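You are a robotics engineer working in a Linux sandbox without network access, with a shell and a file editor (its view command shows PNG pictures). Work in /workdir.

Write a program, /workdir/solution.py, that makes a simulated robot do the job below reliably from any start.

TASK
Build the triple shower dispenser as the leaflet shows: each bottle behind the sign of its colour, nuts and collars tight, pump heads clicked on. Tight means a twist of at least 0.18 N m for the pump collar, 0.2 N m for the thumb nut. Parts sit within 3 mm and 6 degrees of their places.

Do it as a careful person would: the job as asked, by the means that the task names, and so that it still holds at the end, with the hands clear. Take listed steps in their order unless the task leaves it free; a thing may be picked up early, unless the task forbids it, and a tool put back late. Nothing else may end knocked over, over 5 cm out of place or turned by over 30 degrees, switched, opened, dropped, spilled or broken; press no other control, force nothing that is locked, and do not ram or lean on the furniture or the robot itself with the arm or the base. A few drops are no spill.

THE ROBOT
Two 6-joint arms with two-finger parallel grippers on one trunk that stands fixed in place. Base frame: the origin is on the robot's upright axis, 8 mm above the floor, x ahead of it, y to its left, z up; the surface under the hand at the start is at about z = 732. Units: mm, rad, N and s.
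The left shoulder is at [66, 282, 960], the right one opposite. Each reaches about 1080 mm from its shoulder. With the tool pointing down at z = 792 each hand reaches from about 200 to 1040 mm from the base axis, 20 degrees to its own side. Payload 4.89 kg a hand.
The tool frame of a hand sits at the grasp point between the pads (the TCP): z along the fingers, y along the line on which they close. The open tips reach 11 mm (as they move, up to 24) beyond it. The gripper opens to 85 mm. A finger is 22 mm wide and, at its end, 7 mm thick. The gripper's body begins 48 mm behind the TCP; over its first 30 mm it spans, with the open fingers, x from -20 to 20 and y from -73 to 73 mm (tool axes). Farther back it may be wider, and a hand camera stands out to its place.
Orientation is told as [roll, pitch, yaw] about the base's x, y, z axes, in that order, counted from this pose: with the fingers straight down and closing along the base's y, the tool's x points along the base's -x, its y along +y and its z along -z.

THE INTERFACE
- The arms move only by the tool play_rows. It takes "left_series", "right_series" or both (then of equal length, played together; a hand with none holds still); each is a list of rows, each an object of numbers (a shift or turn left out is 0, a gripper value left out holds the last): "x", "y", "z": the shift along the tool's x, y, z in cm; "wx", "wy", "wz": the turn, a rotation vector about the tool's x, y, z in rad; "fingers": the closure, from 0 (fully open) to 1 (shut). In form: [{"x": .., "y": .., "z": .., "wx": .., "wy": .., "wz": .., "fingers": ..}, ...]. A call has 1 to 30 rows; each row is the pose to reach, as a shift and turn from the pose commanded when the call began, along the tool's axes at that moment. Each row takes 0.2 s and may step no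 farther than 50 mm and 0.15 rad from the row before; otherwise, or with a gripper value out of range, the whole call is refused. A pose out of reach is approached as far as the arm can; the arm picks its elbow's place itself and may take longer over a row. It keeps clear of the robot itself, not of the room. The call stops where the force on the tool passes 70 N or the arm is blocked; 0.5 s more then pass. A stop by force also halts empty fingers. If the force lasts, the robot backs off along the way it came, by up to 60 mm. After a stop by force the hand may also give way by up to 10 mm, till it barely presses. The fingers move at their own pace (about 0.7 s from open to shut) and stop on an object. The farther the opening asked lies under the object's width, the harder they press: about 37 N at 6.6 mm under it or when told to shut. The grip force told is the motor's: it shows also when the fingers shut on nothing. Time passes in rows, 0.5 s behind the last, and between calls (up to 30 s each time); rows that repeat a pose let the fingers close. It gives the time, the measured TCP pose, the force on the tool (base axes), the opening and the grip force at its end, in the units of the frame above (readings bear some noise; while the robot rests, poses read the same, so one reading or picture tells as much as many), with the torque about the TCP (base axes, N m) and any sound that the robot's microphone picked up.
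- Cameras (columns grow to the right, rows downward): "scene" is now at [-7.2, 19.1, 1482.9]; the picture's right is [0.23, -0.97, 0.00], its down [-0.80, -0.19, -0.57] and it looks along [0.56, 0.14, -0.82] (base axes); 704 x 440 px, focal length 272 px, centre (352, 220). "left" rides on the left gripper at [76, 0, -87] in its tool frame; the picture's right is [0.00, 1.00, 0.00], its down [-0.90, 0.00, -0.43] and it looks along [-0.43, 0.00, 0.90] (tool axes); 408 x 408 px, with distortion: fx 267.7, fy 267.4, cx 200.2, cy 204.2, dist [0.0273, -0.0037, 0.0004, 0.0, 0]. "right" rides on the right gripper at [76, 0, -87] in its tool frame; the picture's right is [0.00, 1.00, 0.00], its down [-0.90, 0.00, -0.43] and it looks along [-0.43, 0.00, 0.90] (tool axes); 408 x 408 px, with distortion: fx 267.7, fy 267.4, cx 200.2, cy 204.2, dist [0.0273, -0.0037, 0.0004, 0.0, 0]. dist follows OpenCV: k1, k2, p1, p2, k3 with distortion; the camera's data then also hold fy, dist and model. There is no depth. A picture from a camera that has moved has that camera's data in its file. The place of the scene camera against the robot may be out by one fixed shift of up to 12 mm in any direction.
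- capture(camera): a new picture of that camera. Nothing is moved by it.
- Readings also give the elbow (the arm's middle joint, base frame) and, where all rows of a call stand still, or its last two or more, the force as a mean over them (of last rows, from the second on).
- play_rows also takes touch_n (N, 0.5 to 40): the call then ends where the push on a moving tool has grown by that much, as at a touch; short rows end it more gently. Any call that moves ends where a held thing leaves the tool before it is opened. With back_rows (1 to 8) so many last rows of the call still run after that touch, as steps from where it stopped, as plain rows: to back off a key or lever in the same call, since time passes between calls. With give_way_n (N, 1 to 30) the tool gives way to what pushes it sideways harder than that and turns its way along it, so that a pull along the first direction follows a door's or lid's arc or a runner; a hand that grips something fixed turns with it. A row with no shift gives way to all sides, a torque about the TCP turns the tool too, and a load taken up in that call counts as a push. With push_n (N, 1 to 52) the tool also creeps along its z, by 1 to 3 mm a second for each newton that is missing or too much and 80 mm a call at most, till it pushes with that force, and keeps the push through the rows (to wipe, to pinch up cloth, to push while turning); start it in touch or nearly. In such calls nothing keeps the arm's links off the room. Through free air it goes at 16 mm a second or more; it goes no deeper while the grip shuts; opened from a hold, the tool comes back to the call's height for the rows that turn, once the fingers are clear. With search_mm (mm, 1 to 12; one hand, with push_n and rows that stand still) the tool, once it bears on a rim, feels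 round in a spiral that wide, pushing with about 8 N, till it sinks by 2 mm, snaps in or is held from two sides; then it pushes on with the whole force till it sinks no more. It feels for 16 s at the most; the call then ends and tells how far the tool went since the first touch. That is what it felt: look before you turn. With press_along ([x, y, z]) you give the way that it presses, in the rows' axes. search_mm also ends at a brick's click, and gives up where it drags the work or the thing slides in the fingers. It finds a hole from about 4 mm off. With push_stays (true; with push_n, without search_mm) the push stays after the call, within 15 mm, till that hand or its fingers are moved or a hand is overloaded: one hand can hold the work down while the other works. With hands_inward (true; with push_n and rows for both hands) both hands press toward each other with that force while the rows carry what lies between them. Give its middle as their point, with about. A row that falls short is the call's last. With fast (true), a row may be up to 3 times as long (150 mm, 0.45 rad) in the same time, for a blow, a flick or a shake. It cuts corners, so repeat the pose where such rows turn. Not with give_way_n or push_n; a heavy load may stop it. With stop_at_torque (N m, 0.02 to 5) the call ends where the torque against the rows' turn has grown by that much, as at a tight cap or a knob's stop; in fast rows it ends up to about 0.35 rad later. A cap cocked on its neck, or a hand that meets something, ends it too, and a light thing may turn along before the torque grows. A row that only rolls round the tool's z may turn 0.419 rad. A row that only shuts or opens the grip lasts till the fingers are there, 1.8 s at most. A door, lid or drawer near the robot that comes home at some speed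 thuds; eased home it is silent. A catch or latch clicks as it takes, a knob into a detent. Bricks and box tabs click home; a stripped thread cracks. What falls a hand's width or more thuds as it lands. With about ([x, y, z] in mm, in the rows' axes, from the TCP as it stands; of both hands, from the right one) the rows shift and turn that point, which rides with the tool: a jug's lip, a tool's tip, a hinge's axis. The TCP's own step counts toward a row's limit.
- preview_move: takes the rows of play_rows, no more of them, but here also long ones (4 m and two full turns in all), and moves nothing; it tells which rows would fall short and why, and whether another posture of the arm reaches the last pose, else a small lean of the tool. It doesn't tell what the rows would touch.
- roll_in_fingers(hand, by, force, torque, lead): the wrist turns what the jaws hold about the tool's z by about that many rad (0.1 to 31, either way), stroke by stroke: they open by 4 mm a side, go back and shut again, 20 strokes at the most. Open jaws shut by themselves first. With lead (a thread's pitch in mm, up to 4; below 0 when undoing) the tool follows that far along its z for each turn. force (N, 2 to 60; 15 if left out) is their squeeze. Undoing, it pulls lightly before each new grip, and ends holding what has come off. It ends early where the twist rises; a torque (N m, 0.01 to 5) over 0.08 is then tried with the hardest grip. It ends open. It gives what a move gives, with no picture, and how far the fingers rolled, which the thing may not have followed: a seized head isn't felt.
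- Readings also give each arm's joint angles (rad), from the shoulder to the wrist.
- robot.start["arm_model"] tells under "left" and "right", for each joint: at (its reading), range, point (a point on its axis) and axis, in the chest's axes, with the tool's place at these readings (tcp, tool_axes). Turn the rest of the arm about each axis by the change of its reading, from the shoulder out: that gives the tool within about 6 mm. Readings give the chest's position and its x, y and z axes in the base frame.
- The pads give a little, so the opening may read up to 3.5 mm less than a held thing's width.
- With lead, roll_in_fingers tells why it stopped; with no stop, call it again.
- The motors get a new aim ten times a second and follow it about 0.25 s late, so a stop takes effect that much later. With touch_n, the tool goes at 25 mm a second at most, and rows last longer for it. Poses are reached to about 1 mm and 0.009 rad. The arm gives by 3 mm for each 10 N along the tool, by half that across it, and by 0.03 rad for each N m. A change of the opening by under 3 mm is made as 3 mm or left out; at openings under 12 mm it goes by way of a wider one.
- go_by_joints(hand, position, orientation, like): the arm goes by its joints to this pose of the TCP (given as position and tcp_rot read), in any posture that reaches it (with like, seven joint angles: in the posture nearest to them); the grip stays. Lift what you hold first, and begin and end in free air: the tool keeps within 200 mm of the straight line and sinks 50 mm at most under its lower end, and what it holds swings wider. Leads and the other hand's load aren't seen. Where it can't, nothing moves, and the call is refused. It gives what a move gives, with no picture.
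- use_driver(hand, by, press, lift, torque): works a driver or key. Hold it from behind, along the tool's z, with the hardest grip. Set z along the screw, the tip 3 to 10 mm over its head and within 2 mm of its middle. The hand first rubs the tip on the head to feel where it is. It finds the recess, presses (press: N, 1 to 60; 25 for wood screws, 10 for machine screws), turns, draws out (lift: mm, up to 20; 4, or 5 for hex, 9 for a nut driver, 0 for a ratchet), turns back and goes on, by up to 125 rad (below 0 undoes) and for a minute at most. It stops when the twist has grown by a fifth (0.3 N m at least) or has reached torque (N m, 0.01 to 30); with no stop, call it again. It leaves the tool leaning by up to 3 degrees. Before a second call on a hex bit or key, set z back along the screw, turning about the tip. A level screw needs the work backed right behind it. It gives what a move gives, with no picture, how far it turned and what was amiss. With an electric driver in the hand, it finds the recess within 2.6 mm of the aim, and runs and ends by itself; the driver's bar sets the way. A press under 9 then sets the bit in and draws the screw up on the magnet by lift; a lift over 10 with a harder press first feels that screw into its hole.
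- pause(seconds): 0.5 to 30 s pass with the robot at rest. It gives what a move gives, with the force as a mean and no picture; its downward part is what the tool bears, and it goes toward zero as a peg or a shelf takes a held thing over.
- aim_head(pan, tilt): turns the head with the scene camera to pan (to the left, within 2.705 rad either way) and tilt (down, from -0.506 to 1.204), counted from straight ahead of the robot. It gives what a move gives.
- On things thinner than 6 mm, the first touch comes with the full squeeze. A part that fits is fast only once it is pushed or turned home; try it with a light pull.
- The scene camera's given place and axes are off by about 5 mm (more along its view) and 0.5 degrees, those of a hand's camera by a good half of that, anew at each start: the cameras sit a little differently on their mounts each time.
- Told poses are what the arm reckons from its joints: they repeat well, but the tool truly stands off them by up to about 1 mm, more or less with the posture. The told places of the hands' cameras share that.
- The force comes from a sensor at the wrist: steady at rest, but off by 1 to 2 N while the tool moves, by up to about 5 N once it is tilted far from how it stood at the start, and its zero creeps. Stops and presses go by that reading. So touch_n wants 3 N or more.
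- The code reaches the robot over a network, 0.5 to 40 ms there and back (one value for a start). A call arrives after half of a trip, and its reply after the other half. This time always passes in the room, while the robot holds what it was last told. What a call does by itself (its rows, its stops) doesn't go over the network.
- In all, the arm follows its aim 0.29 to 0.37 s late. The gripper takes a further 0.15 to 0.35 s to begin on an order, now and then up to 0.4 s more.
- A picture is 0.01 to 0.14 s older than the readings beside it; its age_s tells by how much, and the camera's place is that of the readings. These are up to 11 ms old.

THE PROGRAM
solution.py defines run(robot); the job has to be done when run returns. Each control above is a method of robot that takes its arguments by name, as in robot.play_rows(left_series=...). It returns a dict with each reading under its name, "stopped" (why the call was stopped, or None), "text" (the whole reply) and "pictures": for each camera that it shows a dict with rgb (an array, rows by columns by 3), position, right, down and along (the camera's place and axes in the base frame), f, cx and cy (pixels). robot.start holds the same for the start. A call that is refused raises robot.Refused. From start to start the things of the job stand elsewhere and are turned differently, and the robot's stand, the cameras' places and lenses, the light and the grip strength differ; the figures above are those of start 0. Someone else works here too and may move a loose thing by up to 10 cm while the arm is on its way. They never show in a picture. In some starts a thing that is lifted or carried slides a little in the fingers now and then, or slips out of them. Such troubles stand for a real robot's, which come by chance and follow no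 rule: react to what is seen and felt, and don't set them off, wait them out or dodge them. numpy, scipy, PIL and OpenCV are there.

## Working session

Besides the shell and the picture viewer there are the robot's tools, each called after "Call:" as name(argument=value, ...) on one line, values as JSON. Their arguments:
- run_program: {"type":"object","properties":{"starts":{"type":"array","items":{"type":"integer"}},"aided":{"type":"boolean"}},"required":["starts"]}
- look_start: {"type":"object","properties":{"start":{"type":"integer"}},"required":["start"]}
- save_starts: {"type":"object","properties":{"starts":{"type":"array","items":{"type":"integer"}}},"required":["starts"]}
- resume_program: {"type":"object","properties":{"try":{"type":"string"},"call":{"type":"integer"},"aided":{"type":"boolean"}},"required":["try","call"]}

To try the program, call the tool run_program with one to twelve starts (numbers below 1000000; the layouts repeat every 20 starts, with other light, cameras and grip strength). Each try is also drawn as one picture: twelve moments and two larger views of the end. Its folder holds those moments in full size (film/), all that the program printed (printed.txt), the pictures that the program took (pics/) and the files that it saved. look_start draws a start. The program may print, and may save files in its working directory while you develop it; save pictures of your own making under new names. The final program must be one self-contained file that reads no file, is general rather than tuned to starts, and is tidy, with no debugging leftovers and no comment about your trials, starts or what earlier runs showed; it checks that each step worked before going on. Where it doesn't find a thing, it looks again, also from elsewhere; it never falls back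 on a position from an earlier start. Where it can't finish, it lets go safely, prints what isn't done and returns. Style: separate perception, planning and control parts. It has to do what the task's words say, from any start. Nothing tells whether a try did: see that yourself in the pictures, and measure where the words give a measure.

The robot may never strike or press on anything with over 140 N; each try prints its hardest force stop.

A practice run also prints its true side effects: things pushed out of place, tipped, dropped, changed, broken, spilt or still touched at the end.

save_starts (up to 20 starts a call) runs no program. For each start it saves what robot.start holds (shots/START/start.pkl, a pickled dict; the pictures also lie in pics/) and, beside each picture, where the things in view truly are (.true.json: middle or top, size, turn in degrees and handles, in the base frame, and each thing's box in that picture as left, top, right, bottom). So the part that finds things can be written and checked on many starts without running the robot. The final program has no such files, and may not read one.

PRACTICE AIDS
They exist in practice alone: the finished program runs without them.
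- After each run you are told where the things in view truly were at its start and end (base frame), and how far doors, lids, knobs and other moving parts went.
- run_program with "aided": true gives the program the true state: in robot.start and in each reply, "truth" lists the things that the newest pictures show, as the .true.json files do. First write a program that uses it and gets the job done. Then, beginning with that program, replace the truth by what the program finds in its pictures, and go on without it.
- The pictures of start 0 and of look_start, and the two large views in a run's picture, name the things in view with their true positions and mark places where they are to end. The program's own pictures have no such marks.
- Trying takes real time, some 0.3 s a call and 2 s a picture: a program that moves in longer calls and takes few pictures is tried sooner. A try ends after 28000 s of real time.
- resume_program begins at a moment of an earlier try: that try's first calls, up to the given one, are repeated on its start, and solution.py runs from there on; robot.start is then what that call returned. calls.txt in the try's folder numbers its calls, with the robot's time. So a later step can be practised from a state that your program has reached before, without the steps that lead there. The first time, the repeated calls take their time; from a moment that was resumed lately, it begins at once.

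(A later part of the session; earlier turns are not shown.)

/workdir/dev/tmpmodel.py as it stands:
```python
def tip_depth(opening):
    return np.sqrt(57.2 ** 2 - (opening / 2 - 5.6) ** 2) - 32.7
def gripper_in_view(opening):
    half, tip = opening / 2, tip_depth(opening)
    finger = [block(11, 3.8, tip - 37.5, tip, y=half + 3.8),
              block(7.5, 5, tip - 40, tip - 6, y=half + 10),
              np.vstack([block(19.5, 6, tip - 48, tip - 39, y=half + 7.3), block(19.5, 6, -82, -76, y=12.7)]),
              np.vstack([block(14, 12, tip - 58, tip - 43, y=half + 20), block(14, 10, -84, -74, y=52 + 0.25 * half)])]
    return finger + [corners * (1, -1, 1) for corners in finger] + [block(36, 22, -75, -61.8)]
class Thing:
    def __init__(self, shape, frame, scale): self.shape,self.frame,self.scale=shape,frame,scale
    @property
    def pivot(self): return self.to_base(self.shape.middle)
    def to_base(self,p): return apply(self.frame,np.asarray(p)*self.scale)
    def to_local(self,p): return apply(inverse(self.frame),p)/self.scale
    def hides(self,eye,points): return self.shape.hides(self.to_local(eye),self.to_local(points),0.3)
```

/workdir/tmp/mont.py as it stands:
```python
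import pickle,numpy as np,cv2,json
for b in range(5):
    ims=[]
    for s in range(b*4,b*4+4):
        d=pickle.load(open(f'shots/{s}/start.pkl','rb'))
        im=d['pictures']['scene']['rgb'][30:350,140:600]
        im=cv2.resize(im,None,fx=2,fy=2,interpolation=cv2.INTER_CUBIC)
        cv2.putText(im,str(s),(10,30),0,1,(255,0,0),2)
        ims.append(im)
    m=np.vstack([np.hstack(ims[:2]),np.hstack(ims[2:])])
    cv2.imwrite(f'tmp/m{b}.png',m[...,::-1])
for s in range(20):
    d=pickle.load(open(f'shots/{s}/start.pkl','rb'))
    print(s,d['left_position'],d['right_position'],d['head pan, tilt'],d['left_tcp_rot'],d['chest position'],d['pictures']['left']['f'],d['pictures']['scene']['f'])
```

```bash
cd /workdir && ls -la . src dev tmp | head -120 && cat src/10_geometry.py src/20_models.py
```

```text
.:
total 68
drwxr-xr-x  9 agent agent  4096 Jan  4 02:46 .
drwxr-xr-x 22 root  root   4096 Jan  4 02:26 ..
drwxr-xr-x  2 agent agent  4096 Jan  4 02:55 dev
drwxr-xr-x  2 agent agent  4096 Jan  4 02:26 pics
drwxr-xr-x 27 agent agent  4096 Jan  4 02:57 runs
drwxr-xr-x 42 agent agent  4096 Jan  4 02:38 shots
-rw-r--r--  1 agent agent 27419 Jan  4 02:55 solution.py
drwxr-xr-x  2 agent agent  4096 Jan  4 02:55 src
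drwxr-xr-x  3 agent agent  4096 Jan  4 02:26 start0
drwxr-xr-x  2 agent agent  4096 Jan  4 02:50 tmp

dev:
total 52
drwxr-xr-x 2 agent agent 4096 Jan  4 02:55 .
drwxr-xr-x 9 agent agent 4096 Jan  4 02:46 ..
-rw-r--r-- 1 agent agent 2357 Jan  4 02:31 base0.py
-rw-r--r-- 1 agent agent  949 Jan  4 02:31 e1.py
-rw-r--r-- 1 agent agent  906 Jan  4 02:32 e2.py
-rw-r--r-- 1 agent agent 1427 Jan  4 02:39 e3.py
-rw-r--r-- 1 agent agent 2811 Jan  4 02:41 e4.py
-rw-r--r-- 1 agent agent  671 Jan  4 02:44 e5.py
-rw-r--r-- 1 agent agent 1360 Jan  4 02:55 e6.py
-rw-r--r-- 1 agent agent 4851 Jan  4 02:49 meas.py
-rw-r--r-- 1 agent agent  962 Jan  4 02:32 mont.py
-rw-r--r-- 1 agent agent 1047 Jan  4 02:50 tmpmodel.py

src:
total 44
drwxr-xr-x 2 agent agent 4096 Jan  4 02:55 .
drwxr-xr-x 9 agent agent 4096 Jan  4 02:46 ..
-rw-r--r-- 1 agent agent 6226 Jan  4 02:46 10_geometry.py
-rw-r--r-- 1 agent agent 5190 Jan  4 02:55 20_models.py
-rw-r--r-- 1 agent agent 8234 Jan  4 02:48 30_vision.py
-rw-r--r-- 1 agent agent 3987 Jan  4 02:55 50_reach.py
-rw-r--r-- 1 agent agent 2422 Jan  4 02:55 70_arm.py

tmp:
total 16900
drwxr-xr-x 2 agent agent    4096 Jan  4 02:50 .
drwxr-xr-x 9 agent agent    4096 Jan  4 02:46 ..
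-rw-r--r-- 1 agent agent    1191 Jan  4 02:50 cal0.pkl
-rw-r--r-- 1 agent agent 2569922 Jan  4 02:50 m.png
-rw-r--r-- 1 agent agent 2920801 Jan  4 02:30 m0.png
-rw-r--r-- 1 agent agent 2451606 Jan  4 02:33 m1.png
-rw-r--r-- 1 agent agent 3122996 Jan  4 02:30 m2.png
-rw-r--r-- 1 agent agent 3142167 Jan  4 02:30 m3.png
-rw-r--r-- 1 agent agent 3046628 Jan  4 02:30 m4.png
-rw-r--r-- 1 agent agent    3415 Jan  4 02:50 mo.py
-rw-r--r-- 1 agent agent     699 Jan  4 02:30 mont.py
-rw-r--r-- 1 agent agent    1325 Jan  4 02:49 mp.py
-rw-r--r-- 1 agent agent    1824 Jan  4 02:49 ms.py
-rw-r--r-- 1 agent agent    1017 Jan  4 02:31 tab.py
-rw-r--r-- 1 agent agent     975 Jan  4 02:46 v.py
import itertools

import cv2
import numpy as np
from scipy.spatial import ConvexHull
from scipy.spatial.transform import Rotation

# =============================================================================
# GEOMETRY: poses are 4 x 4 matrices, lengths are in mm
# =============================================================================
PI = np.pi
UP = np.array([0.0, 0.0, 1.0])
SIDES = ("left", "right")


def pose(position=(0, 0, 0), axes=None):
    frame = np.eye(4)
    frame[:3, 3] = position
    if axes is not None:
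        frame[:3, :3] = axes
    return frame


def shift(x=0.0, y=0.0, z=0.0):
    return pose((x, y, z))


def turn(axis, angle):
    """A turn about the x (0), y (1) or z (2) axis."""
    frame = np.eye(4)
    i, j = (axis + 1) % 3, (axis + 2) % 3
    frame[i, i] = frame[j, j] = np.cos(angle)
    frame[j, i], frame[i, j] = np.sin(angle), -np.sin(angle)
    return frame


def inverse(frame):
    return pose(-frame[:3, :3].T @ frame[:3, 3], frame[:3, :3].T)


def apply(frame, points):
    return np.asarray(points, float) @ frame[:3, :3].T + frame[:3, 3]


def nudged(frame, move=(0, 0, 0), spin=(0, 0, 0), about=None):
    """The frame after a shift and a turn (about its origin or a point) in base axes."""
    axes = Rotation.from_rotvec(spin).as_matrix()
    about = frame[:3, 3] if about is None else np.asarray(about, float)
    return pose(about + axes @ (frame[:3, 3] - about) + move, axes @ frame[:3, :3])


def difference(start, end):
    """The shift and the rotation vector, in base axes, that lead from one frame to another."""
    return end[:3, 3] - start[:3, 3], Rotation.from_matrix(end[:3, :3] @ start[:3, :3].T).as_rotvec()


def length(vector):
    return np.linalg.norm(vector, axis=-1)


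def unit(vector):
    return vector / np.maximum(length(vector), 1e-9)[..., None]


def wrap(angle):
    return (angle + PI) % (2 * PI) - PI


def bearing(vector):
    return np.arctan2(vector[1], vector[0])


def ring(radius, z, x=0.0, y=0.0, count=28):
    angles = np.arange(count) * 2 * PI / count
    return np.column_stack([x + radius * np.cos(angles), y + radius * np.sin(angles), np.full(count, z, float)])


def rectangle(half_x, half_y, z, x=0.0, y=0.0, rounding=0.0):
    points = []
    for quarter, (sx, sy) in enumerate(((1, 1), (-1, 1), (-1, -1), (1, -1))):
        for angle in (quarter + np.linspace(0, 1, 5 if rounding else 1)) * PI / 2:
            points.append((x + sx * (half_x - rounding) + rounding * np.cos(angle),
                           y + sy * (half_y - rounding) + rounding * np.sin(angle), z))
    return np.array(points)


def block(half_x, half_y, low, high, x=0.0, y=0.0, rounding=0.0):
    return np.vstack([rectangle(half_x, half_y, z, x, y, rounding) for z in (low, high)])


def lathe(*profile, x=0.0, y=0.0):
    """The corners of an upright round body, from (radius, height) pairs."""
    return np.vstack([ring(radius, z, x, y) for radius, z in profile])


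def rod(start, end, radius):
    start, end = np.array(start, float), np.array(end, float)
    axes = Rotation.align_vectors([unit(end - start)], [UP])[0].as_matrix()
    return np.vstack([ring(radius, 0, count=16) @ axes.T + point for point in (start, end)])


class Shape:
    """A union of convex solids, with sample points on every edge that a camera could see.

    Marks are closed lines on level faces, such as the rims of holes, each with the sign of its face's normal.
    """

    def __init__(self, solids, marks=(), step=2.0):
        self.solids = solids
        self.corners = np.vstack(solids)
        self.middle = (self.corners.min(0) + self.corners.max(0)) / 2
        self.radius = length(self.corners - self.middle).max()
        planes, edges = [], []
        for index, corners in enumerate(solids):
            hull = ConvexHull(corners)
            planes.append(np.unique(hull.equations.round(5), axis=0))
            normals = hull.equations[:, :3]
            for face, corner in itertools.product(range(len(normals)), range(3)):
                other = hull.neighbors[face, corner]
                if other > face and normals[face] @ normals[other] < 0.99999:
                    start, end = corners[np.delete(hull.simplices[face], corner)]
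                    edges.append((start, end, normals[face], normals[other], index))
        for line, sign in marks:
            edges += [(start, end, sign * UP, sign * UP, -1) for start, end in zip(line, np.roll(line, 1, 0))]
        self.planes = np.vstack(planes).astype(np.float32)
        self.first_plane = np.cumsum([0] + [len(p) for p in planes[:-1]])
        rows = []
        for start, end, normal_a, normal_b, index in edges:
            size = length(end - start)
            count = max(1, round(size / step))
            rows += [np.r_[start + (end - start) * (i + 0.5) / count, (end - start) / size, normal_a, normal_b,
                           size / count, index] for i in range(count)]
        rows = np.array(rows)
        inside = self.depths(rows[:, :3]) < 0.02
        inside[np.arange(len(rows)), rows[:, 13].astype(int)] = False
        rows = rows[~inside.any(1) | (rows[:, 13] < 0)]
        self.points, self.tangents, self.normal_a, self.normal_b = np.split(rows[:, :12], 4, axis=1)
        self.sizes, self.owner = rows[:, 12], rows[:, 13].astype(int)
        self.sharp = ((self.normal_a * self.normal_b).sum(1) < 0.45) | (self.owner < 0)

    def depths(self, points):
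        """How far each point lies outside each solid (below zero: inside)."""
        return np.maximum.reduceat(points @ self.planes[:, :3].T + self.planes[:, 3], self.first_plane, axis=1)

    def hides(self, eye, points, margin=-0.05):
        """Whether the shape, grown by the margin, stands between the eye and each point."""
        at_eye = (self.planes[:, :3] @ eye + self.planes[:, 3] - margin).astype(np.float32)
        slope = (points - eye).astype(np.float32) @ self.planes[:, :3].T
        slope[slope == 0] = 1e-9
        crossing = -at_eye / slope
        enters = np.maximum.reduceat(np.where(slope < 0, crossing, 0), self.first_plane, axis=1)
        leaves = np.minimum.reduceat(np.where(slope > 0, crossing, 1), self.first_plane, axis=1)
        return (enters < leaves).any(1)


# =============================================================================
# MODELS: the kit's parts at their nominal size (the true size is measured), and the gripper
# =============================================================================
# The stand's frame lies on the table under its middle; its front, with the signs, is toward -y.
PLATE, PITCH, ROW_Y, TRAY_Y, SIGN_Y = 8.2, 66.0, 34.0, -26.2, -62.0
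POST_X, POST_SHOULDER, POST_TOP = 122.0, 103.0, 123.5
FENCE_TOP, SLOT_TOP, POCKET_TOP = 11.5, 18.2, 33.1
BOTTLE_TOP, BAR_TOP, FLANGE, INSERT_TOP = 118.0, 5.0, 100.7, 134.0
COLOUR_ORDER = ("blue", "yellow", "green")


def stand_shape():
    solids = [block(140, 71.8, 0, PLATE), block(103.8, 18.8, 7, FENCE_TOP, y=TRAY_Y)]
    marks = [(rectangle(102.2, 17.3, FENCE_TOP, y=TRAY_Y), 1)]
    for x in (-PITCH, 0, PITCH):
        solids += [block(30, 30, 7, POCKET_TOP, x, ROW_Y), block(28.6, 5.6, 7, SLOT_TOP, x, SIGN_Y)]
        marks += [(rectangle(26.7, 26.7, POCKET_TOP, x, ROW_Y), 1), (rectangle(26.1, 3.1, SLOT_TOP, x, SIGN_Y), 1)]
    for x in (-POST_X, POST_X):
        solids += [lathe((7.25, 7), (7.25, POST_SHOULDER), x=x, y=ROW_Y),
                   lathe((3.6, POST_SHOULDER - 1), (3.6, POST_TOP), x=x, y=ROW_Y)]
    return Shape(solids, marks, 3.0)


def bottle_shape():
    body = [rectangle(half, half, z, rounding=rounding) for half, z, rounding in
            ((22.5, 0, 5.8), (24.7, 2.2, 8), (24.7, 84, 8), (22.9, 87.1, 6.5), (19.5, 88.5, 2))]
    return Shape([np.vstack(body), lathe((12.3, 87), (12.3, BOTTLE_TOP - 0.2))], [(ring(9.2, BOTTLE_TOP - 0.2), 1)])


def bar_shape():
    holes = [(15.1, x) for x in (-PITCH, 0, PITCH)] + [(4.7, x) for x in (-POST_X, POST_X)]
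    return Shape([block(137.9, 21.7, 0, BAR_TOP)],
                 [(ring(radius, z, x), sign) for radius, x in holes for z, sign in ((BAR_TOP, 1), (0, -1))])


SHAPES = {
    "stand": stand_shape(),
    "bottle": bottle_shape(),
    "bar": bar_shape(),
    "tray": Shape([np.vstack([rectangle(99.7, 15.9, 20, rounding=5), rectangle(99, 15, 0, rounding=5)])],
                  [(rectangle(96.9, 13.1, 20, rounding=2), 1)]),
    "sign": Shape([block(24.9, 2, 0, 28)], step=1.0),
    "nut": Shape([lathe((13, 5), (13, 16)), lathe((8, 0), (8, 6))], [(ring(4.15, 16), 1), (ring(4.15, 0), -1)], 1.0),
    "collar": Shape([lathe((15.9, 0), (15.9, 17))], [(ring(7.85, 17), 1), (ring(13, 0), -1)], 1.0),
    "insert": Shape([lathe((12.05, FLANGE), (12.05, FLANGE + 2)), lathe((7.65, FLANGE + 1), (7.65, 116)),
                     lathe((3.95, 115), (3.95, INSERT_TOP)), lathe((2.3, 64), (7, 73), (7, FLANGE + 1)),
                     lathe((2.3, 0), (2.3, 65))], step=1.5),
    "head": Shape([lathe((11.8, 15.5), (11.8, 22.5), (10.8, 23.5)), lathe((9.2, 0), (9.2, 17)),
                   rod((0, -8, 18.4), (0, -46.4, 18.4), 3.1), rod((0, -44.9, 18.9), (0, -51, 11.6), 3.1)], step=1.0),
    "rack": Shape([block(89, 17, 97.7, 109.2), block(89, 32, 0, 5.8), block(4, 17, 5, 99, -85), block(4, 17, 5, 99, 85)]),
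    "holder": Shape([block(100, 20, 0, 5.5), block(100, 3.2, 4, 13, y=5.9), block(100, 3.2, 4, 13, y=-5.9)]),
}


class Thing:
    """A part or a fixture at its place."""

    def __init__(self, kind, frame, scale, colour=None, shape=None):
        self.kind, self.frame, self.scale, self.colour = kind, frame, scale, colour
        self.shape = shape or SHAPES[kind]

    def __str__(self):
        return f"{self.colour} {self.kind}" if self.colour in COLOUR_ORDER else self.kind

    def at(self, frame):
        return Thing(self.kind, frame, self.scale, self.colour, self.shape)

    @property
    def position(self):
        return self.frame[:3, 3]

    @property
    def pivot(self):
        return self.to_base(self.shape.middle)

    def to_base(self, points):
        return apply(self.frame, np.asarray(points) * self.scale)

    def to_local(self, points):
        return apply(inverse(self.frame), points) / self.scale

    def place(self, x=0.0, y=0.0, z=0.0):
        """The frame at a point of the model."""
        return self.frame @ pose(np.array([x, y, z]) * self.scale)

    def hides(self, eye, points):
        sight, to_middle = unit(points - eye), self.pivot - eye
        near = length(np.cross(sight, to_middle)) < self.shape.radius * self.scale
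        if near.any():
            near[near] = self.shape.hides(self.to_local(eye), self.to_local((points - 1.5 * sight)[near]), 0.3)
        return near


def tip_depth(opening):
    """How far the finger tips reach beyond the TCP."""
    return np.sqrt(57.2 ** 2 - (opening / 2 - 5.6) ** 2) - 32.7


def gripper_in_view(opening):
    """The fingers and the palm as convex solids in the tool frame."""
    half, tip = opening / 2, tip_depth(opening)
    finger = [block(11, 3.6, tip - 37, tip, y=half + 3.6),
              block(7.5, 4, tip - 40, tip - 6, y=half + 10.5),
              np.vstack([block(19.5, 6, tip - 48, tip - 39, y=half + 7.3), block(19.5, 6, -82, -76, y=12.7)]),
              np.vstack([block(14, 12, tip - 58, tip - 43, y=half + 20), block(14, 10, -84, -74, y=52 + 0.25 * half)])]
    return finger + [corners * (1, -1, 1) for corners in finger] + [block(36, 22, -75, -61.8)]
```

```bash
cd /workdir && cat src/30_vision.py src/50_reach.py src/70_arm.py dev/e6.py dev/mont.py
```

```text
# =============================================================================
# PERCEPTION: the models' edges are matched with edges in the hand cameras' pictures
# =============================================================================
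ON_TABLE = np.array([20, 20, 0, 0, 0, 0.5])
UPRIGHT = np.array([20, 20, 10, 0, 0, 0.5])
ANY_WAY = np.array([20, 20, 10, 0.3, 0.3, 0.5])


class View:
    """A picture from a hand camera, with the places of the camera and of its hand."""

    def __init__(self, picture, side, tool, opening, mounts):
        self.side, self.tool, self.opening, self.mounts = side, tool, opening, mounts
        self.rgb = np.asarray(picture["rgb"], np.float32)
        axes = np.column_stack([picture[key] for key in ("right", "down", "along")])
        self.told = pose(picture["position"], Rotation.from_matrix(axes).as_matrix())
        self.focal = np.array([picture["f"], picture.get("fy", picture["f"])])
        self.centre = np.array([picture["cx"], picture["cy"]])
        self.distortion = np.array(picture.get("dist", np.zeros(5)), float)
        self.clear = np.zeros(self.rgb.shape[:2], np.uint8)
        self.clear[3:-3, 3:-3] = 1
        for corners in gripper_in_view(opening):
            outline = cv2.convexHull(self.project(apply(tool, corners))[0].round().astype(np.int32))
            cv2.fillConvexPoly(self.clear, outline, 0)
            cv2.polylines(self.clear, [outline], True, 0, 5 if side in mounts else 25)

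    @property
    def camera(self):
        return self.told @ self.mounts.get(self.side, np.eye(4))

    @property
    def eye(self):
        return self.camera[:3, 3]

    def project(self, points):
        """Pixels and depths of points given in the base frame."""
        local = apply(inverse(self.camera), points)
        flat = local[..., :2] / np.maximum(local[..., 2:], 5.0)
        return self._distort(flat) * self.focal + self.centre, local[..., 2]

    def _distort(self, flat):
        k1, k2, p1, p2, k3 = self.distortion
        x, y = flat[..., 0], flat[..., 1]
        r2 = np.minimum(x * x + y * y, 2.0)
        radial = 1 + r2 * (k1 + r2 * (k2 + r2 * k3))
        return np.stack([x * radial + 2 * p1 * x * y + p2 * (r2 + 2 * x * x),
                         y * radial + p1 * (r2 + 2 * y * y) + 2 * p2 * x * y], -1)

    def rays(self, pixels):
        seen = flat = (np.asarray(pixels, float) - self.centre) / self.focal
        for _ in range(4):
            flat = flat + seen - self._distort(flat)
        return np.concatenate([flat, np.ones_like(flat[..., :1])], -1) @ self.camera[:3, :3].T

    def on_level(self, pixels, z):
        rays = self.rays(pixels)
        return self.eye + rays * (z - self.eye[2]) / np.minimum(rays[..., 2:], -1e-3)

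    def sees(self, pixels):
        """Whether pixels lie in the picture and off the gripper."""
        columns = np.clip(pixels[..., 0].round().astype(int), 0, self.clear.shape[1] - 1)
        rows = np.clip(pixels[..., 1].round().astype(int), 0, self.clear.shape[0] - 1)
        return self.clear[rows, columns] > 0


def sample(image, pixels):
    pixels = np.asarray(pixels, np.float32)
    return cv2.remap(image, pixels[..., 0], pixels[..., 1], cv2.INTER_LINEAR, borderMode=cv2.BORDER_REPLICATE)


class Outline:
    """The edge points of a thing that one view shows."""

    def __init__(self, thing, view, others=(), masked=True):
        shape, eye = thing.shape, thing.to_local(view.eye)
        sight = eye - shape.points
        front_a, front_b = (sight * shape.normal_a).sum(1) > 0, (sight * shape.normal_b).sum(1) > 0
        index = np.flatnonzero((front_a != front_b) | (shape.sharp & front_a))
        points = thing.to_base(shape.points[index])
        pixels, depth = view.project(points)
        keep = (depth > 20) & (view.sees(pixels) if masked else True)
        if keep.any():
            keep[keep] = ~shape.hides(eye, shape.points[index[keep]])
        for other in others:
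            if other is not thing and keep.any():
                keep[keep] = ~other.hides(view.eye, points[keep])
        index, points, pixels, depth = index[keep], points[keep], pixels[keep], depth[keep]
        axes = thing.frame[:3, :3]
        along = view.project(points + 0.5 * shape.tangents[index] @ axes.T)[0] - pixels
        normals = unit(along)[:, ::-1] * (1, -1)
        outward = view.project(points + 0.5 * (shape.normal_a + shape.normal_b)[index] @ axes.T)[0] - pixels
        self.normals = normals * np.where((normals * outward).sum(1) < 0, -1, 1)[:, None]
        self.index, self.points, self.pixels, self.depth = index, points, pixels, depth
        self.view, self.rim = view, (front_a != front_b)[index]
        self.sizes = 2 * length(along) * shape.sizes[index] * thing.scale

    def gradients(self):
        """How many pixels each point moves along its normal for a shift of 1 mm along each base axis."""
        flat = (self.pixels - self.view.centre) / self.view.focal
        local = np.column_stack([self.normals, -(self.normals * flat).sum(1)])
        return (local * self.view.focal[0] / self.depth[:, None]) @ self.view.camera[:3, :3].T

    def match(self, reach):
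        """For each point the offset (pixels along its normal) and the strength of the best edge within reach."""
        if not len(self.points):
            return np.zeros(0), np.zeros(0)
        steps = np.arange(-np.ceil(2 * reach) - 3, np.ceil(2 * reach) + 4) / 2
        line = self.pixels[:, None] + steps[:, None] * self.normals[:, None]
        aside = (self.normals[:, ::-1] * (1, -1))[:, None]
        colours = sum(sample(self.view.rgb, line + k * aside) for k in (-1, 0, 1)) / 3
        change = colours[:, 4:] - colours[:, :-4]
        grey = change.mean(2, keepdims=True)
        strength = length(grey + 2.0 * (change - grey)) / np.sqrt(3)
        before, here, after = strength[:, :-2], strength[:, 1:-1], strength[:, 2:]
        steps = steps[3:-3]
        worth = np.sqrt(here) * np.exp(-0.7 * (steps / reach) ** 2) * ((here >= before) & (here > after))
        best = np.arange(len(worth)), worth.argmax(1)
        bend = np.maximum(2 * here[best] - before[best] - after[best], 1e-6)
        offsets = steps[best[1]] + np.clip(0.25 * (after[best] - before[best]) / bend, -0.25, 0.25)
        return offsets, here[best] * (worth[best] > 0)

    def evidence(self, reach):
        """The offsets to the picture's edges, with a robust weight for each."""
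        offsets, strength = self.match(reach)
        trust = strength ** 2 / (strength ** 2 + 8.0 ** 2) / (1 + (offsets / (0.3 * reach)) ** 2)
        return offsets, trust * self.sizes * np.where(self.rim, 1.0, 0.5)


def fit(thing, views, freedom, others=(), reaches=(8, 5, 3, 2, 2), axes=None):
    """Moves a thing onto its edges in the views.

    The freedom tells how far it may be off, in mm and rad, along and about the given axes (else the base's).
    """
    axes = np.eye(3) if axes is None else axes
    freedom, moved = np.asarray(freedom, float), np.zeros(6)
    for reach in reaches:
        normal, pull = np.eye(6), -moved
        pivot = thing.pivot
        for view in views:
            outline = Outline(thing, view, others)
            offsets, weights = outline.evidence(reach)
            gradients = outline.gradients()
            rows = np.hstack([gradients @ axes, np.cross(outline.points - pivot, gradients) @ axes]) * freedom
            normal = normal + 0.5 * rows.T @ (rows * weights[:, None])
            pull = pull + 0.5 * rows.T @ (weights * offsets)
        step = np.linalg.solve(normal, pull)
        moved = moved + step
        step = step * freedom
        thing.frame = nudged(thing.frame, axes @ step[:3], axes @ step[3:], pivot)
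    return agreement(thing, views, others)


def agreement(thing, views, others=()):
    """The share of a thing's visible outline that lies on edges in the pictures."""
    found, total = 0.0, 10.0
    for view in views:
        outline = Outline(thing, view, others)
        offsets, strength = outline.match(2.5)
        sizes = outline.sizes * np.where(outline.rim, 1.0, 0.3)
        found += sizes @ (np.clip(strength / 6 - 0.3, 0, 1) * np.exp(-0.5 * (offsets / 0.9) ** 2))
        total += sizes.sum()
    return found / total


# =============================================================================
# PLANNING: reach, clearance, paths, views and grasps
# =============================================================================
TOOL_DOWN = pose(axes=np.diag([-1.0, 1.0, -1.0]))
CAMERA_AT = np.array([76.0, 0.0, -87.0])
CAMERA_TILT = 0.445


def lean_and_yaw(tool):
    """Splits a tool's attitude into a yaw about the vertical and a lean (a level rotation vector)."""
    axis = np.cross(-UP, tool[:3, 2])
    lean = unit(axis) * np.arctan2(length(axis), -tool[2, 2])
    level = Rotation.from_rotvec(-lean).as_matrix() @ tool[:3, :3]
    return lean, bearing(-level[:, 0])


def tool_pose(position, yaw=0.0, lean=(0, 0, 0)):
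    return nudged(pose(position) @ turn(2, yaw) @ TOOL_DOWN, spin=lean)


def camera_pose(target, distance, yaw, tilt):
    """The tool pose whose camera looks at a target, facing the yaw and tilted from straight down."""
    tool = turn(2, yaw) @ turn(1, CAMERA_TILT - tilt) @ TOOL_DOWN
    sight = np.array([np.cos(yaw) * np.sin(tilt), np.sin(yaw) * np.sin(tilt), -np.cos(tilt)])
    return pose(target - distance * sight - tool[:3, :3] @ CAMERA_AT) @ tool


def straight(start, end, step, turn_step=0.13):
    move, spin = difference(start, end)
    count = int(max(1, np.ceil(length(move) / step), np.ceil(length(spin) / turn_step)))
    return [nudged(start, move * i / count, spin * i / count) for i in range(1, count + 1)]


class Reach:
    """The inverse kinematics of one arm, in its elbow-up posture."""

    def __init__(self, model, chest):
        points, axes = np.array(model["point"]) + chest, np.array(model["axis"])
        self.base = points[0]
        self.upper = length(np.cross(points[3] - points[1], axes[1]))
        self.fore = length(np.cross(points[4] - points[3], axes[1]))
        self.aside = (points[5] - points[0]) @ axes[1]
        self.wrist = abs((points[6] - points[5]) @ axes[5])
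        self.hand = abs((np.array(model["tcp"]) + chest - points[5]) @ axes[6])
        self.ranges = np.array(model["range"])

    def heading(self, tool):
        wrist = tool[:3, 3] - self.hand * tool[:3, 2] - self.base
        return bearing(wrist) - np.arcsin(np.clip(self.aside / max(length(wrist[:2]), 1.0), -1, 1))

    def posture(self, tool):
        """The room (mm) left to the ends of the arm's reach, the wrist's roll, and points along the arm."""
        heading, fingers = self.heading(tool), tool[:3, 2]
        ahead = np.array([np.cos(heading), np.sin(heading), 0.0])
        across = np.array([-ahead[1], ahead[0], 0.0])
        link = unit(np.cross(fingers, across))
        wrist = tool[:3, 3] - self.hand * fingers
        joint = wrist - self.wrist * link - self.base
        span = np.hypot(joint @ ahead, joint[2])
        roll = np.arctan2(tool[:3, 0] @ np.cross(fingers, link), -tool[:3, 0] @ link)
        room = min(self.upper + self.fore - span, span - 165, 200 * (self.ranges[6, 1] - abs(roll)),
                   300 * (0.93 - abs(fingers @ across)), joint @ ahead - 60)
        return room, roll, np.array([wrist, self.base + joint, self.base + joint - self.aside * across])

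    def room(self, tool):
        return self.posture(tool)[0]

    def sweep(self, start, end, step=40.0):
        """Poses along a line on which the wrist turns the way that keeps it inside its range."""
        (lean_a, yaw_a), (lean_b, yaw_b) = lean_and_yaw(start), lean_and_yaw(end)
        yaw_a, yaw_b = (near + wrap(yaw - near) for yaw, near in
                        ((yaw_a, self.heading(start) + self.posture(start)[1]),
                         (yaw_b, self.heading(end) + self.posture(end)[1])))
        move = end[:3, 3] - start[:3, 3]
        count = int(max(1, np.ceil(length(move) / step), np.ceil((abs(yaw_b - yaw_a) + length(lean_b - lean_a)) / 0.14)))
        return [tool_pose(start[:3, 3] + move * t, yaw_a + (yaw_b - yaw_a) * t, lean_a + (lean_b - lean_a) * t)
                for t in np.arange(1, count + 1) / count]


# =============================================================================
# CONTROL: one arm
# =============================================================================
FULL_OPENING = 85.0


class Trouble(Exception):
    """A step did not work out."""


class Arm:
    def __init__(self, robot, side, mounts):
        self.robot, self.side, self.mounts = robot, side, mounts
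        self.reach = Reach(robot.start["arm_model"][side], np.array(robot.start["chest position"]))
        self.read(robot.start)
        self.aim = self.tool
        self.resting = True

    def read(self, reply):
        def value(name):
            return np.array(reply[f"{self.side}_{name}"], float)

        self.tool = pose(value("position"), Rotation.from_euler("xyz", value("tcp_rot")).as_matrix()) @ TOOL_DOWN
        self.force, self.torque = value("contact_force"), value("torque")
        self.opening, self.squeeze = float(value("opening")), float(value("finger_force"))
        self.stopped, self.text = reply["stopped"], reply["text"]
        return reply

    def rows(self, poses, opening=None):
        rows = []
        for target in poses:
            step = inverse(self.aim) @ target
            values = np.r_[step[:3, 3] / 10, Rotation.from_matrix(step[:3, :3]).as_rotvec()]
            rows.append(dict(zip(("x", "y", "z", "wx", "wy", "wz"), values.tolist())))
            if opening is not None:
                rows[-1]["fingers"] = float(np.clip(1 - opening / FULL_OPENING, 0, 1))
        return {f"{self.side}_series": rows}

    def play(self, poses, opening=None, **options):
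        """Runs through the poses, a row each; tells whether the last was reached without a stop."""
        for first in range(0, len(poses), 30):
            batch = poses[first:first + 30]
            self.read(self.robot.play_rows(**self.rows(batch, opening), **options))
            self.resting = False
            self.aim = self.tool if self.stopped or {"push_n", "give_way_n"} & set(options) else batch[-1]
            if self.stopped:
                return False
        return True

    def rest(self):
        if not self.resting:
            self.read(self.robot.pause(seconds=0.5))
            self.resting = True

    def look(self):
        self.rest()
        picture = self.robot.capture(camera=self.side)["pictures"][self.side]
        return View(picture, self.side, self.tool, self.opening, self.mounts)


import pickle
def run(robot):
    mounts={}; arms={s:Arm(robot,s,mounts) for s in SIDES}; LOG=[]
    def snap(a,name):
        a.rest(); r=robot.capture(camera=a.side); LOG.append(dict(name=name,side=a.side,pic=r['pictures'][a.side],tool=a.tool,opening=a.opening,truth=r['truth']))
    def go(a,T):
        if not a.play(a.reach.sweep(a.aim,T)): print('STOP',a.stopped)
    st=[t for t in robot.start['truth'] if t['name']=='dispenser stand'][0]; c=np.r_[st['centre'][:2],st['foot_top_z'][0]]
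    park={s:tool_pose([380,g*700,1150],g*0.8) for s,g in zip(SIDES,(1,-1))}
    for s in SIDES: go(arms[s],nudged(arms[s].aim,[0,0,1130-arms[s].aim[2,3]]))
    go(arms['right'],park['right'])
    for s,ys in (('left',(500,200)),('right',(-400,-100))):
        a=arms[s]
        for x,y in ((380,ys[0]),(680,ys[0]),(680,ys[1]),(380,ys[1])):
            T=camera_pose(np.array([x,y,1220.]),0,0,0.26); go(a,T); snap(a,'survey')
        out=unit((c-a.reach.base)*[1,1,0])
        for lean in np.arange(0,1,0.05):
            lv=np.cross(-UP,out)*lean; T=tool_pose(c,bearing(out),lv)@shift(z=-250)
            if a.reach.room(T)>15: break
        r0=a.reach.posture(T)[1]
        for roll in (-2.5,-1.25,0,1.25,2.5):
            go(a,T@turn(2,-(roll-r0))); snap(a,'cal')
        go(a,nudged(a.aim,[0,0,60]-out*80)); go(a,park[s])
    pickle.dump(LOG,open('log.pkl','wb'))
import sys,cv2,numpy as np,glob
def mont(files,out,cols=3,scale=1.5,rot=False):
    ims=[]
    for f in files:
        im=cv2.imread(f) if isinstance(f,str) else f
        if rot: im=im[::-1,::-1]
        im=cv2.resize(im,None,fx=scale,fy=scale,interpolation=cv2.INTER_CUBIC)
        if isinstance(f,str): cv2.putText(im,f.split('/')[-1][:-4],(5,18),0,0.55,(0,0,255),2)
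        ims.append(im)
    h=max(i.shape[0] for i in ims); w=max(i.shape[1] for i in ims)
    ims=[cv2.copyMakeBorder(i,0,h-i.shape[0],0,w-i.shape[1],cv2.BORDER_CONSTANT) for i in ims]
    while len(ims)%cols: ims.append(np.zeros_like(ims[0]))
    cv2.imwrite(out,np.vstack([np.hstack(ims[i:i+cols]) for i in range(0,len(ims),cols)]))
if __name__=='__main__':
    run,a,b,cols,scale=sys.argv[1],int(sys.argv[2]),int(sys.argv[3]),int(sys.argv[4]),float(sys.argv[5])
    fs=sorted(glob.glob(f'/workdir/runs/{run}*/pics/*.png'))[a:b]
    mont(fs,'/workdir/tmp/m.png',cols,scale,len(sys.argv)>6)
```

```bash
cd /workdir && cat dev/meas.py tmp/ms.py && ls runs runs/008_start0 runs/008_start0/pics && python3 dev/mont.py 008_start0 0 18 5 0.95
```

```text
import os; os.environ['OPENBLAS_NUM_THREADS']='1'
import pickle,sys
from scipy.spatial import cKDTree
sys.path.insert(0,'/workdir/dev'); from mont import mont
for f in ('src/10_geometry.py','dev/tmpmodel.py','src/30_vision.py'): exec(open('/workdir/'+f).read())
A=0.445
MN={'left':pose([76.5,0,-86.4],np.array([[0,1,0],[-np.cos(A),0,-np.sin(A)],[-np.sin(A),0,np.cos(A)]]).T)}
MN['right']=pose([75.6,.25,-85.85],MN['left'][:3,:3])
def load(run,mounts):
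    V=[]
    for n,r in pickle.load(open(f'/workdir/runs/{run}/log.pkl','rb')):
        s,c=list(r['pictures'].items())[0]
        T=pose(c['position'],np.column_stack([c['right'],c['down'],c['along']]))@inverse(MN[s])
        v=View(c,s,T,85.1,mounts); v.name=n; V.append(v)
    return V
def draw(view,things,k=3,others=(),crop=None,gam=0.7,masked=True):
    im=cv2.resize((255*(view.rgb/255)**gam).astype(np.uint8)[...,::-1],None,fx=k,fy=k,interpolation=cv2.INTER_CUBIC)
    for c in cv2.findContours(view.clear,cv2.RETR_LIST,cv2.CHAIN_APPROX_NONE)[0]: cv2.polylines(im,[c*k+k//2],True,(255,128,0))
    px=[]
    for t in things:
        o=Outline(t,view,others,masked); px.append(o.pixels)
        for p,r in zip(o.pixels,o.rim):
            q=np.round((p+.5)*k-.5).astype(int); cv2.circle(im,tuple(q.tolist()),0,(0,0,255) if r else (0,255,0),-1)
    if crop:
        c=((px[0].min(0)+px[0].max(0))/2 if len(px[0]) else np.array([204,204])); c=np.clip(c,crop,408-crop).astype(int)
        im=im[(c[1]-crop)*k:(c[1]+crop)*k,(c[0]-crop)*k:(c[0]+crop)*k]
    return im[::-1,::-1].copy()
def fitshape(make,par,free,things,viewsets,tfree,reaches,mounts=None,others=(),sig=1.0,pads=None):
    """jointly fit shape parameters, poses (and mounts)"""
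    nf=len(free); nt=len(things); N=nf+7*nt+12; tot=np.zeros(N)
    sc=np.r_[np.full(nf,sig),np.tile(tfree,nt),np.tile([3,3,3,.01,.01,.01],2)*(mounts is not None)]
    for reach in reaches:
        S0=make(**par); Ss=[make(**{**par,k:par[k]+0.1}) for k in free]
        H=np.eye(N); b=-tot*0; ss=0; sw=0
        for ti,(t,views) in enumerate(zip(things,viewsets)):
          t.shape=S0
          for v in views:
            o=Outline(t,v,others); d,w=o.evidence(reach); g=o.gradients()
            if not len(d): continue
            J=np.zeros((len(d),N))
            key=lambda o,S:np.c_[o.pixels,o.normals*8,S.points[o.index]*1.0]
            for j,S in enumerate(Ss):
                o2=Outline(Thing(S,t.frame,t.scale),v)
                dd,i=cKDTree(key(o2,S)).query(key(o,S0))
                J[:,j]=np.where(dd<2.5,((o2.pixels[i]-o.pixels)*unit(o.normals+o2.normals[i])).sum(1)/0.1,0).clip(-4,4)
            a=nf+7*ti; c=t.frame[:3,3]
            J[:,a:a+3]=g; J[:,a+3:a+6]=np.cross(o.points-c,g); J[:,a+6]=((o.points-c)*g).sum(1)
            a=nf+7*nt+6*(v.side=='right'); R=v.camera[:3,:3]
            J[:,a:a+3]=-g@R; J[:,a+3:a+6]=-np.cross(o.points-v.eye,g)@R
            J*=sc; H+=J.T@(J*w[:,None]); b+=J.T@(w*d); ss+=w@d**2; sw+=w.sum()
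        if pads is not None:
          for v in pads[1]:
            o=Outline(Thing(pads[0],v.tool,1.0),v,masked=False); d,w=o.evidence(min(reach,3)); g=o.gradients(); w=w*padsel(o,pads[0])*10
            J=np.zeros((len(d),N)); a=nf+7*nt+6*(v.side=='right'); R=v.camera[:3,:3]
            J[:,a:a+3]=-g@R; J[:,a+3:a+6]=-np.cross(o.points-v.eye,g)@R
            J*=sc; H+=J.T@(J*w[:,None]); b+=J.T@(w*d)
        x=np.linalg.solve(H,b); tot+=x; x=x*sc
        for j,k in enumerate(free): par[k]+=x[j]
        for ti,t in enumerate(things):
            a=nf+7*ti; t.frame=nudged(t.frame,x[a:a+3],x[a+3:a+6]); t.scale*=1+x[a+6]
        if mounts is not None:
            for i,s in enumerate(SIDES):
                a=nf+7*nt+6*i; mounts[s]=mounts.get(s,np.eye(4))@nudged(np.eye(4),x[a:a+3],x[a+3:a+6])
    for t in things: t.shape=make(**par)
    print('rms',np.sqrt(ss/sw).round(3),{k:round(float(v),2) for k,v in par.items()})
    for t in things: print('  pose',t.frame[:3,3].round(2),np.degrees(bearing(t.frame[:3,0])).round(2),t.frame[:3,2].round(3),round(t.scale,4))
    if mounts: print({s:(m[:3,3].round(2),np.degrees(Rotation.from_matrix(m[:3,:3]).as_rotvec()).round(3)) for s,m in mounts.items()})

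def padsel(o,S):
    P=S.points[o.index]; return o.rim&((abs(P[:,1])<43)|(P[:,2]>10.9))&(P[:,2]>-22)
def composite(V,s):
    import copy
    W=[v for v in V if v.side==s]; v=copy.copy(W[0]); v.rgb=np.percentile([w.rgb for w in W],70,axis=0).astype(np.float32); v.clear=v.clear*0+1; return v
PADS=Shape([block(11,3.5,-25,11,y=s*(42.55+3.5)) for s in (1,-1)],step=1)
def padfit(v):
    t=Thing(PADS,v.tool.copy(),1.0); R=v.tool[:3,:3]
    for reach in (14,10,6,4,2,2):
        o=Outline(t,v); d,w=o.evidence(reach); w=w*padsel(o,PADS); g=o.gradients()
        t.frame=nudged(t.frame,np.linalg.solve(g.T@(g*w[:,None])+np.eye(3)*.05*reach**2,g.T@(w*d)))
    return t,np.sqrt(w@d**2/w.sum()),w.sum()
exec(open('/workdir/dev/meas.py').read())
mounts={}
V=load('006_start0',mounts)
def stand(hy,pl,pitch,py,ph,po,pi,px,pr,pz,sr,sz,ty,tx,tw,th,twall,gy,gx,gw,gh,gwall):
    S=[block(140,hy,0,pl),block(tx,tw,pl-1,th,y=ty)]; M=[(rectangle(tx-twall,tw-twall,th,y=ty),1)]
    for i in (-1,0,1):
        S+=[block(po,po,pl-1,ph,i*pitch,py),block(gx,gw,pl-1,gh,i*pitch,gy)]
        M+=[(rectangle(pi,pi,ph,i*pitch,py),1),(rectangle(gx-gwall,gw-gwall,gh,i*pitch,gy),1)]
    for i in (-1,1): S+=[lathe((pr,pl-1),(pr,pz),x=i*px,y=py),lathe((sr,pz-1),(sr,sz),x=i*px,y=py)]
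    return Shape(S,M,3)
par=dict(hy=72,pl=6,pitch=66,py=35,ph=29,po=30,pi=27,px=122,pr=7,pz=102,sr=4,sz=123,ty=-27,tx=104.5,tw=20,th=9,twall=2.5,gy=-62,gx=28.5,gw=5.5,gh=16,gwall=2.5)
t=Thing(stand(**par),shift(545,126,732.3)@turn(2,np.radians(162)),.962)
Vs=[v for v in V if v.name in('cal','stand','standc','post')]
C=[composite(V,s) for s in SIDES]
for v in C:
    u,r,sw=padfit(v); d=u.frame[:3,3]-v.tool[:3,3]; print(v.side,d@v.tool[:3,:3],r,sw); mounts[v.side]=pose(-d@v.camera[:3,:3])
fitshape(stand,par,[],[t],[Vs],[5,5,0,0,0,.1,.02],(6,5,4),mounts,pads=(PADS,C))
V=load('006_start0',mounts);Vs=[v for v in V if v.name in('cal','stand','standc','post')]+load('003_start0',mounts)[-2:]
fitshape(stand,par,list(par),[t],[Vs],[5,5,0,0,0,.1,.02],(4,4,3,3,3,2,2,2,2,1.5,1.5,1.5),mounts,pads=(PADS,C))
pickle.dump((mounts,par,t.frame,t.scale),open('tmp/cal0.pkl','wb'))
mont([draw(V[i],[t],2) for i in (34,35,36,37)],'tmp/m.png',2,1)
for v in Vs[::2]:
    u=Thing(t.shape,t.frame.copy(),t.scale); q=fit(u,[v],[5,5,5,0,0,.1],reaches=(2,2,1.5,1.5)); print(v.side,v.name,round(q,2),(u.frame[:3,3]-t.frame[:3,3]).round(2),difference(t.frame,u.frame)[1][2].round(4))
for v in C:
    u,r,sw=padfit(v); d=u.frame[:3,3]-v.tool[:3,3]; print(v.side,d@v.tool[:3,:3],r,sw)
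runs:
002_start0
003_start0
005_start0
006_start0
007_start0
008_start0
008_start1
008_start2
008_start3
008_start4
008_start5
008_start6
008_start7
008_start8
008_start9
009_start10
009_start11
009_start12
009_start13
009_start14
009_start15
009_start16
009_start17
009_start18
009_start19

runs/008_start0:
calls.txt
film
film.png
log.pkl
pics
printed.txt
solution.py

runs/008_start0/pics:
000_left.json
000_left.png
000_right.json
000_right.png
000_scene.json
000_scene.png
007_left.json
007_left.png
011_left.json
011_left.png
014_left.json
014_left.png
018_left.json
018_left.png
022_left.json
022_left.png
025_left.json
025_left.png
029_left.json
029_left.png
032_left.json
032_left.png
036_left.json
036_left.png
042_right.json
042_right.png
046_right.json
046_right.png
050_right.json
050_right.png
053_right.json
053_right.png
057_right.json
057_right.png
060_right.json
060_right.png
064_right.json
064_right.png
067_right.json
067_right.png
071_right.json
071_right.png
```

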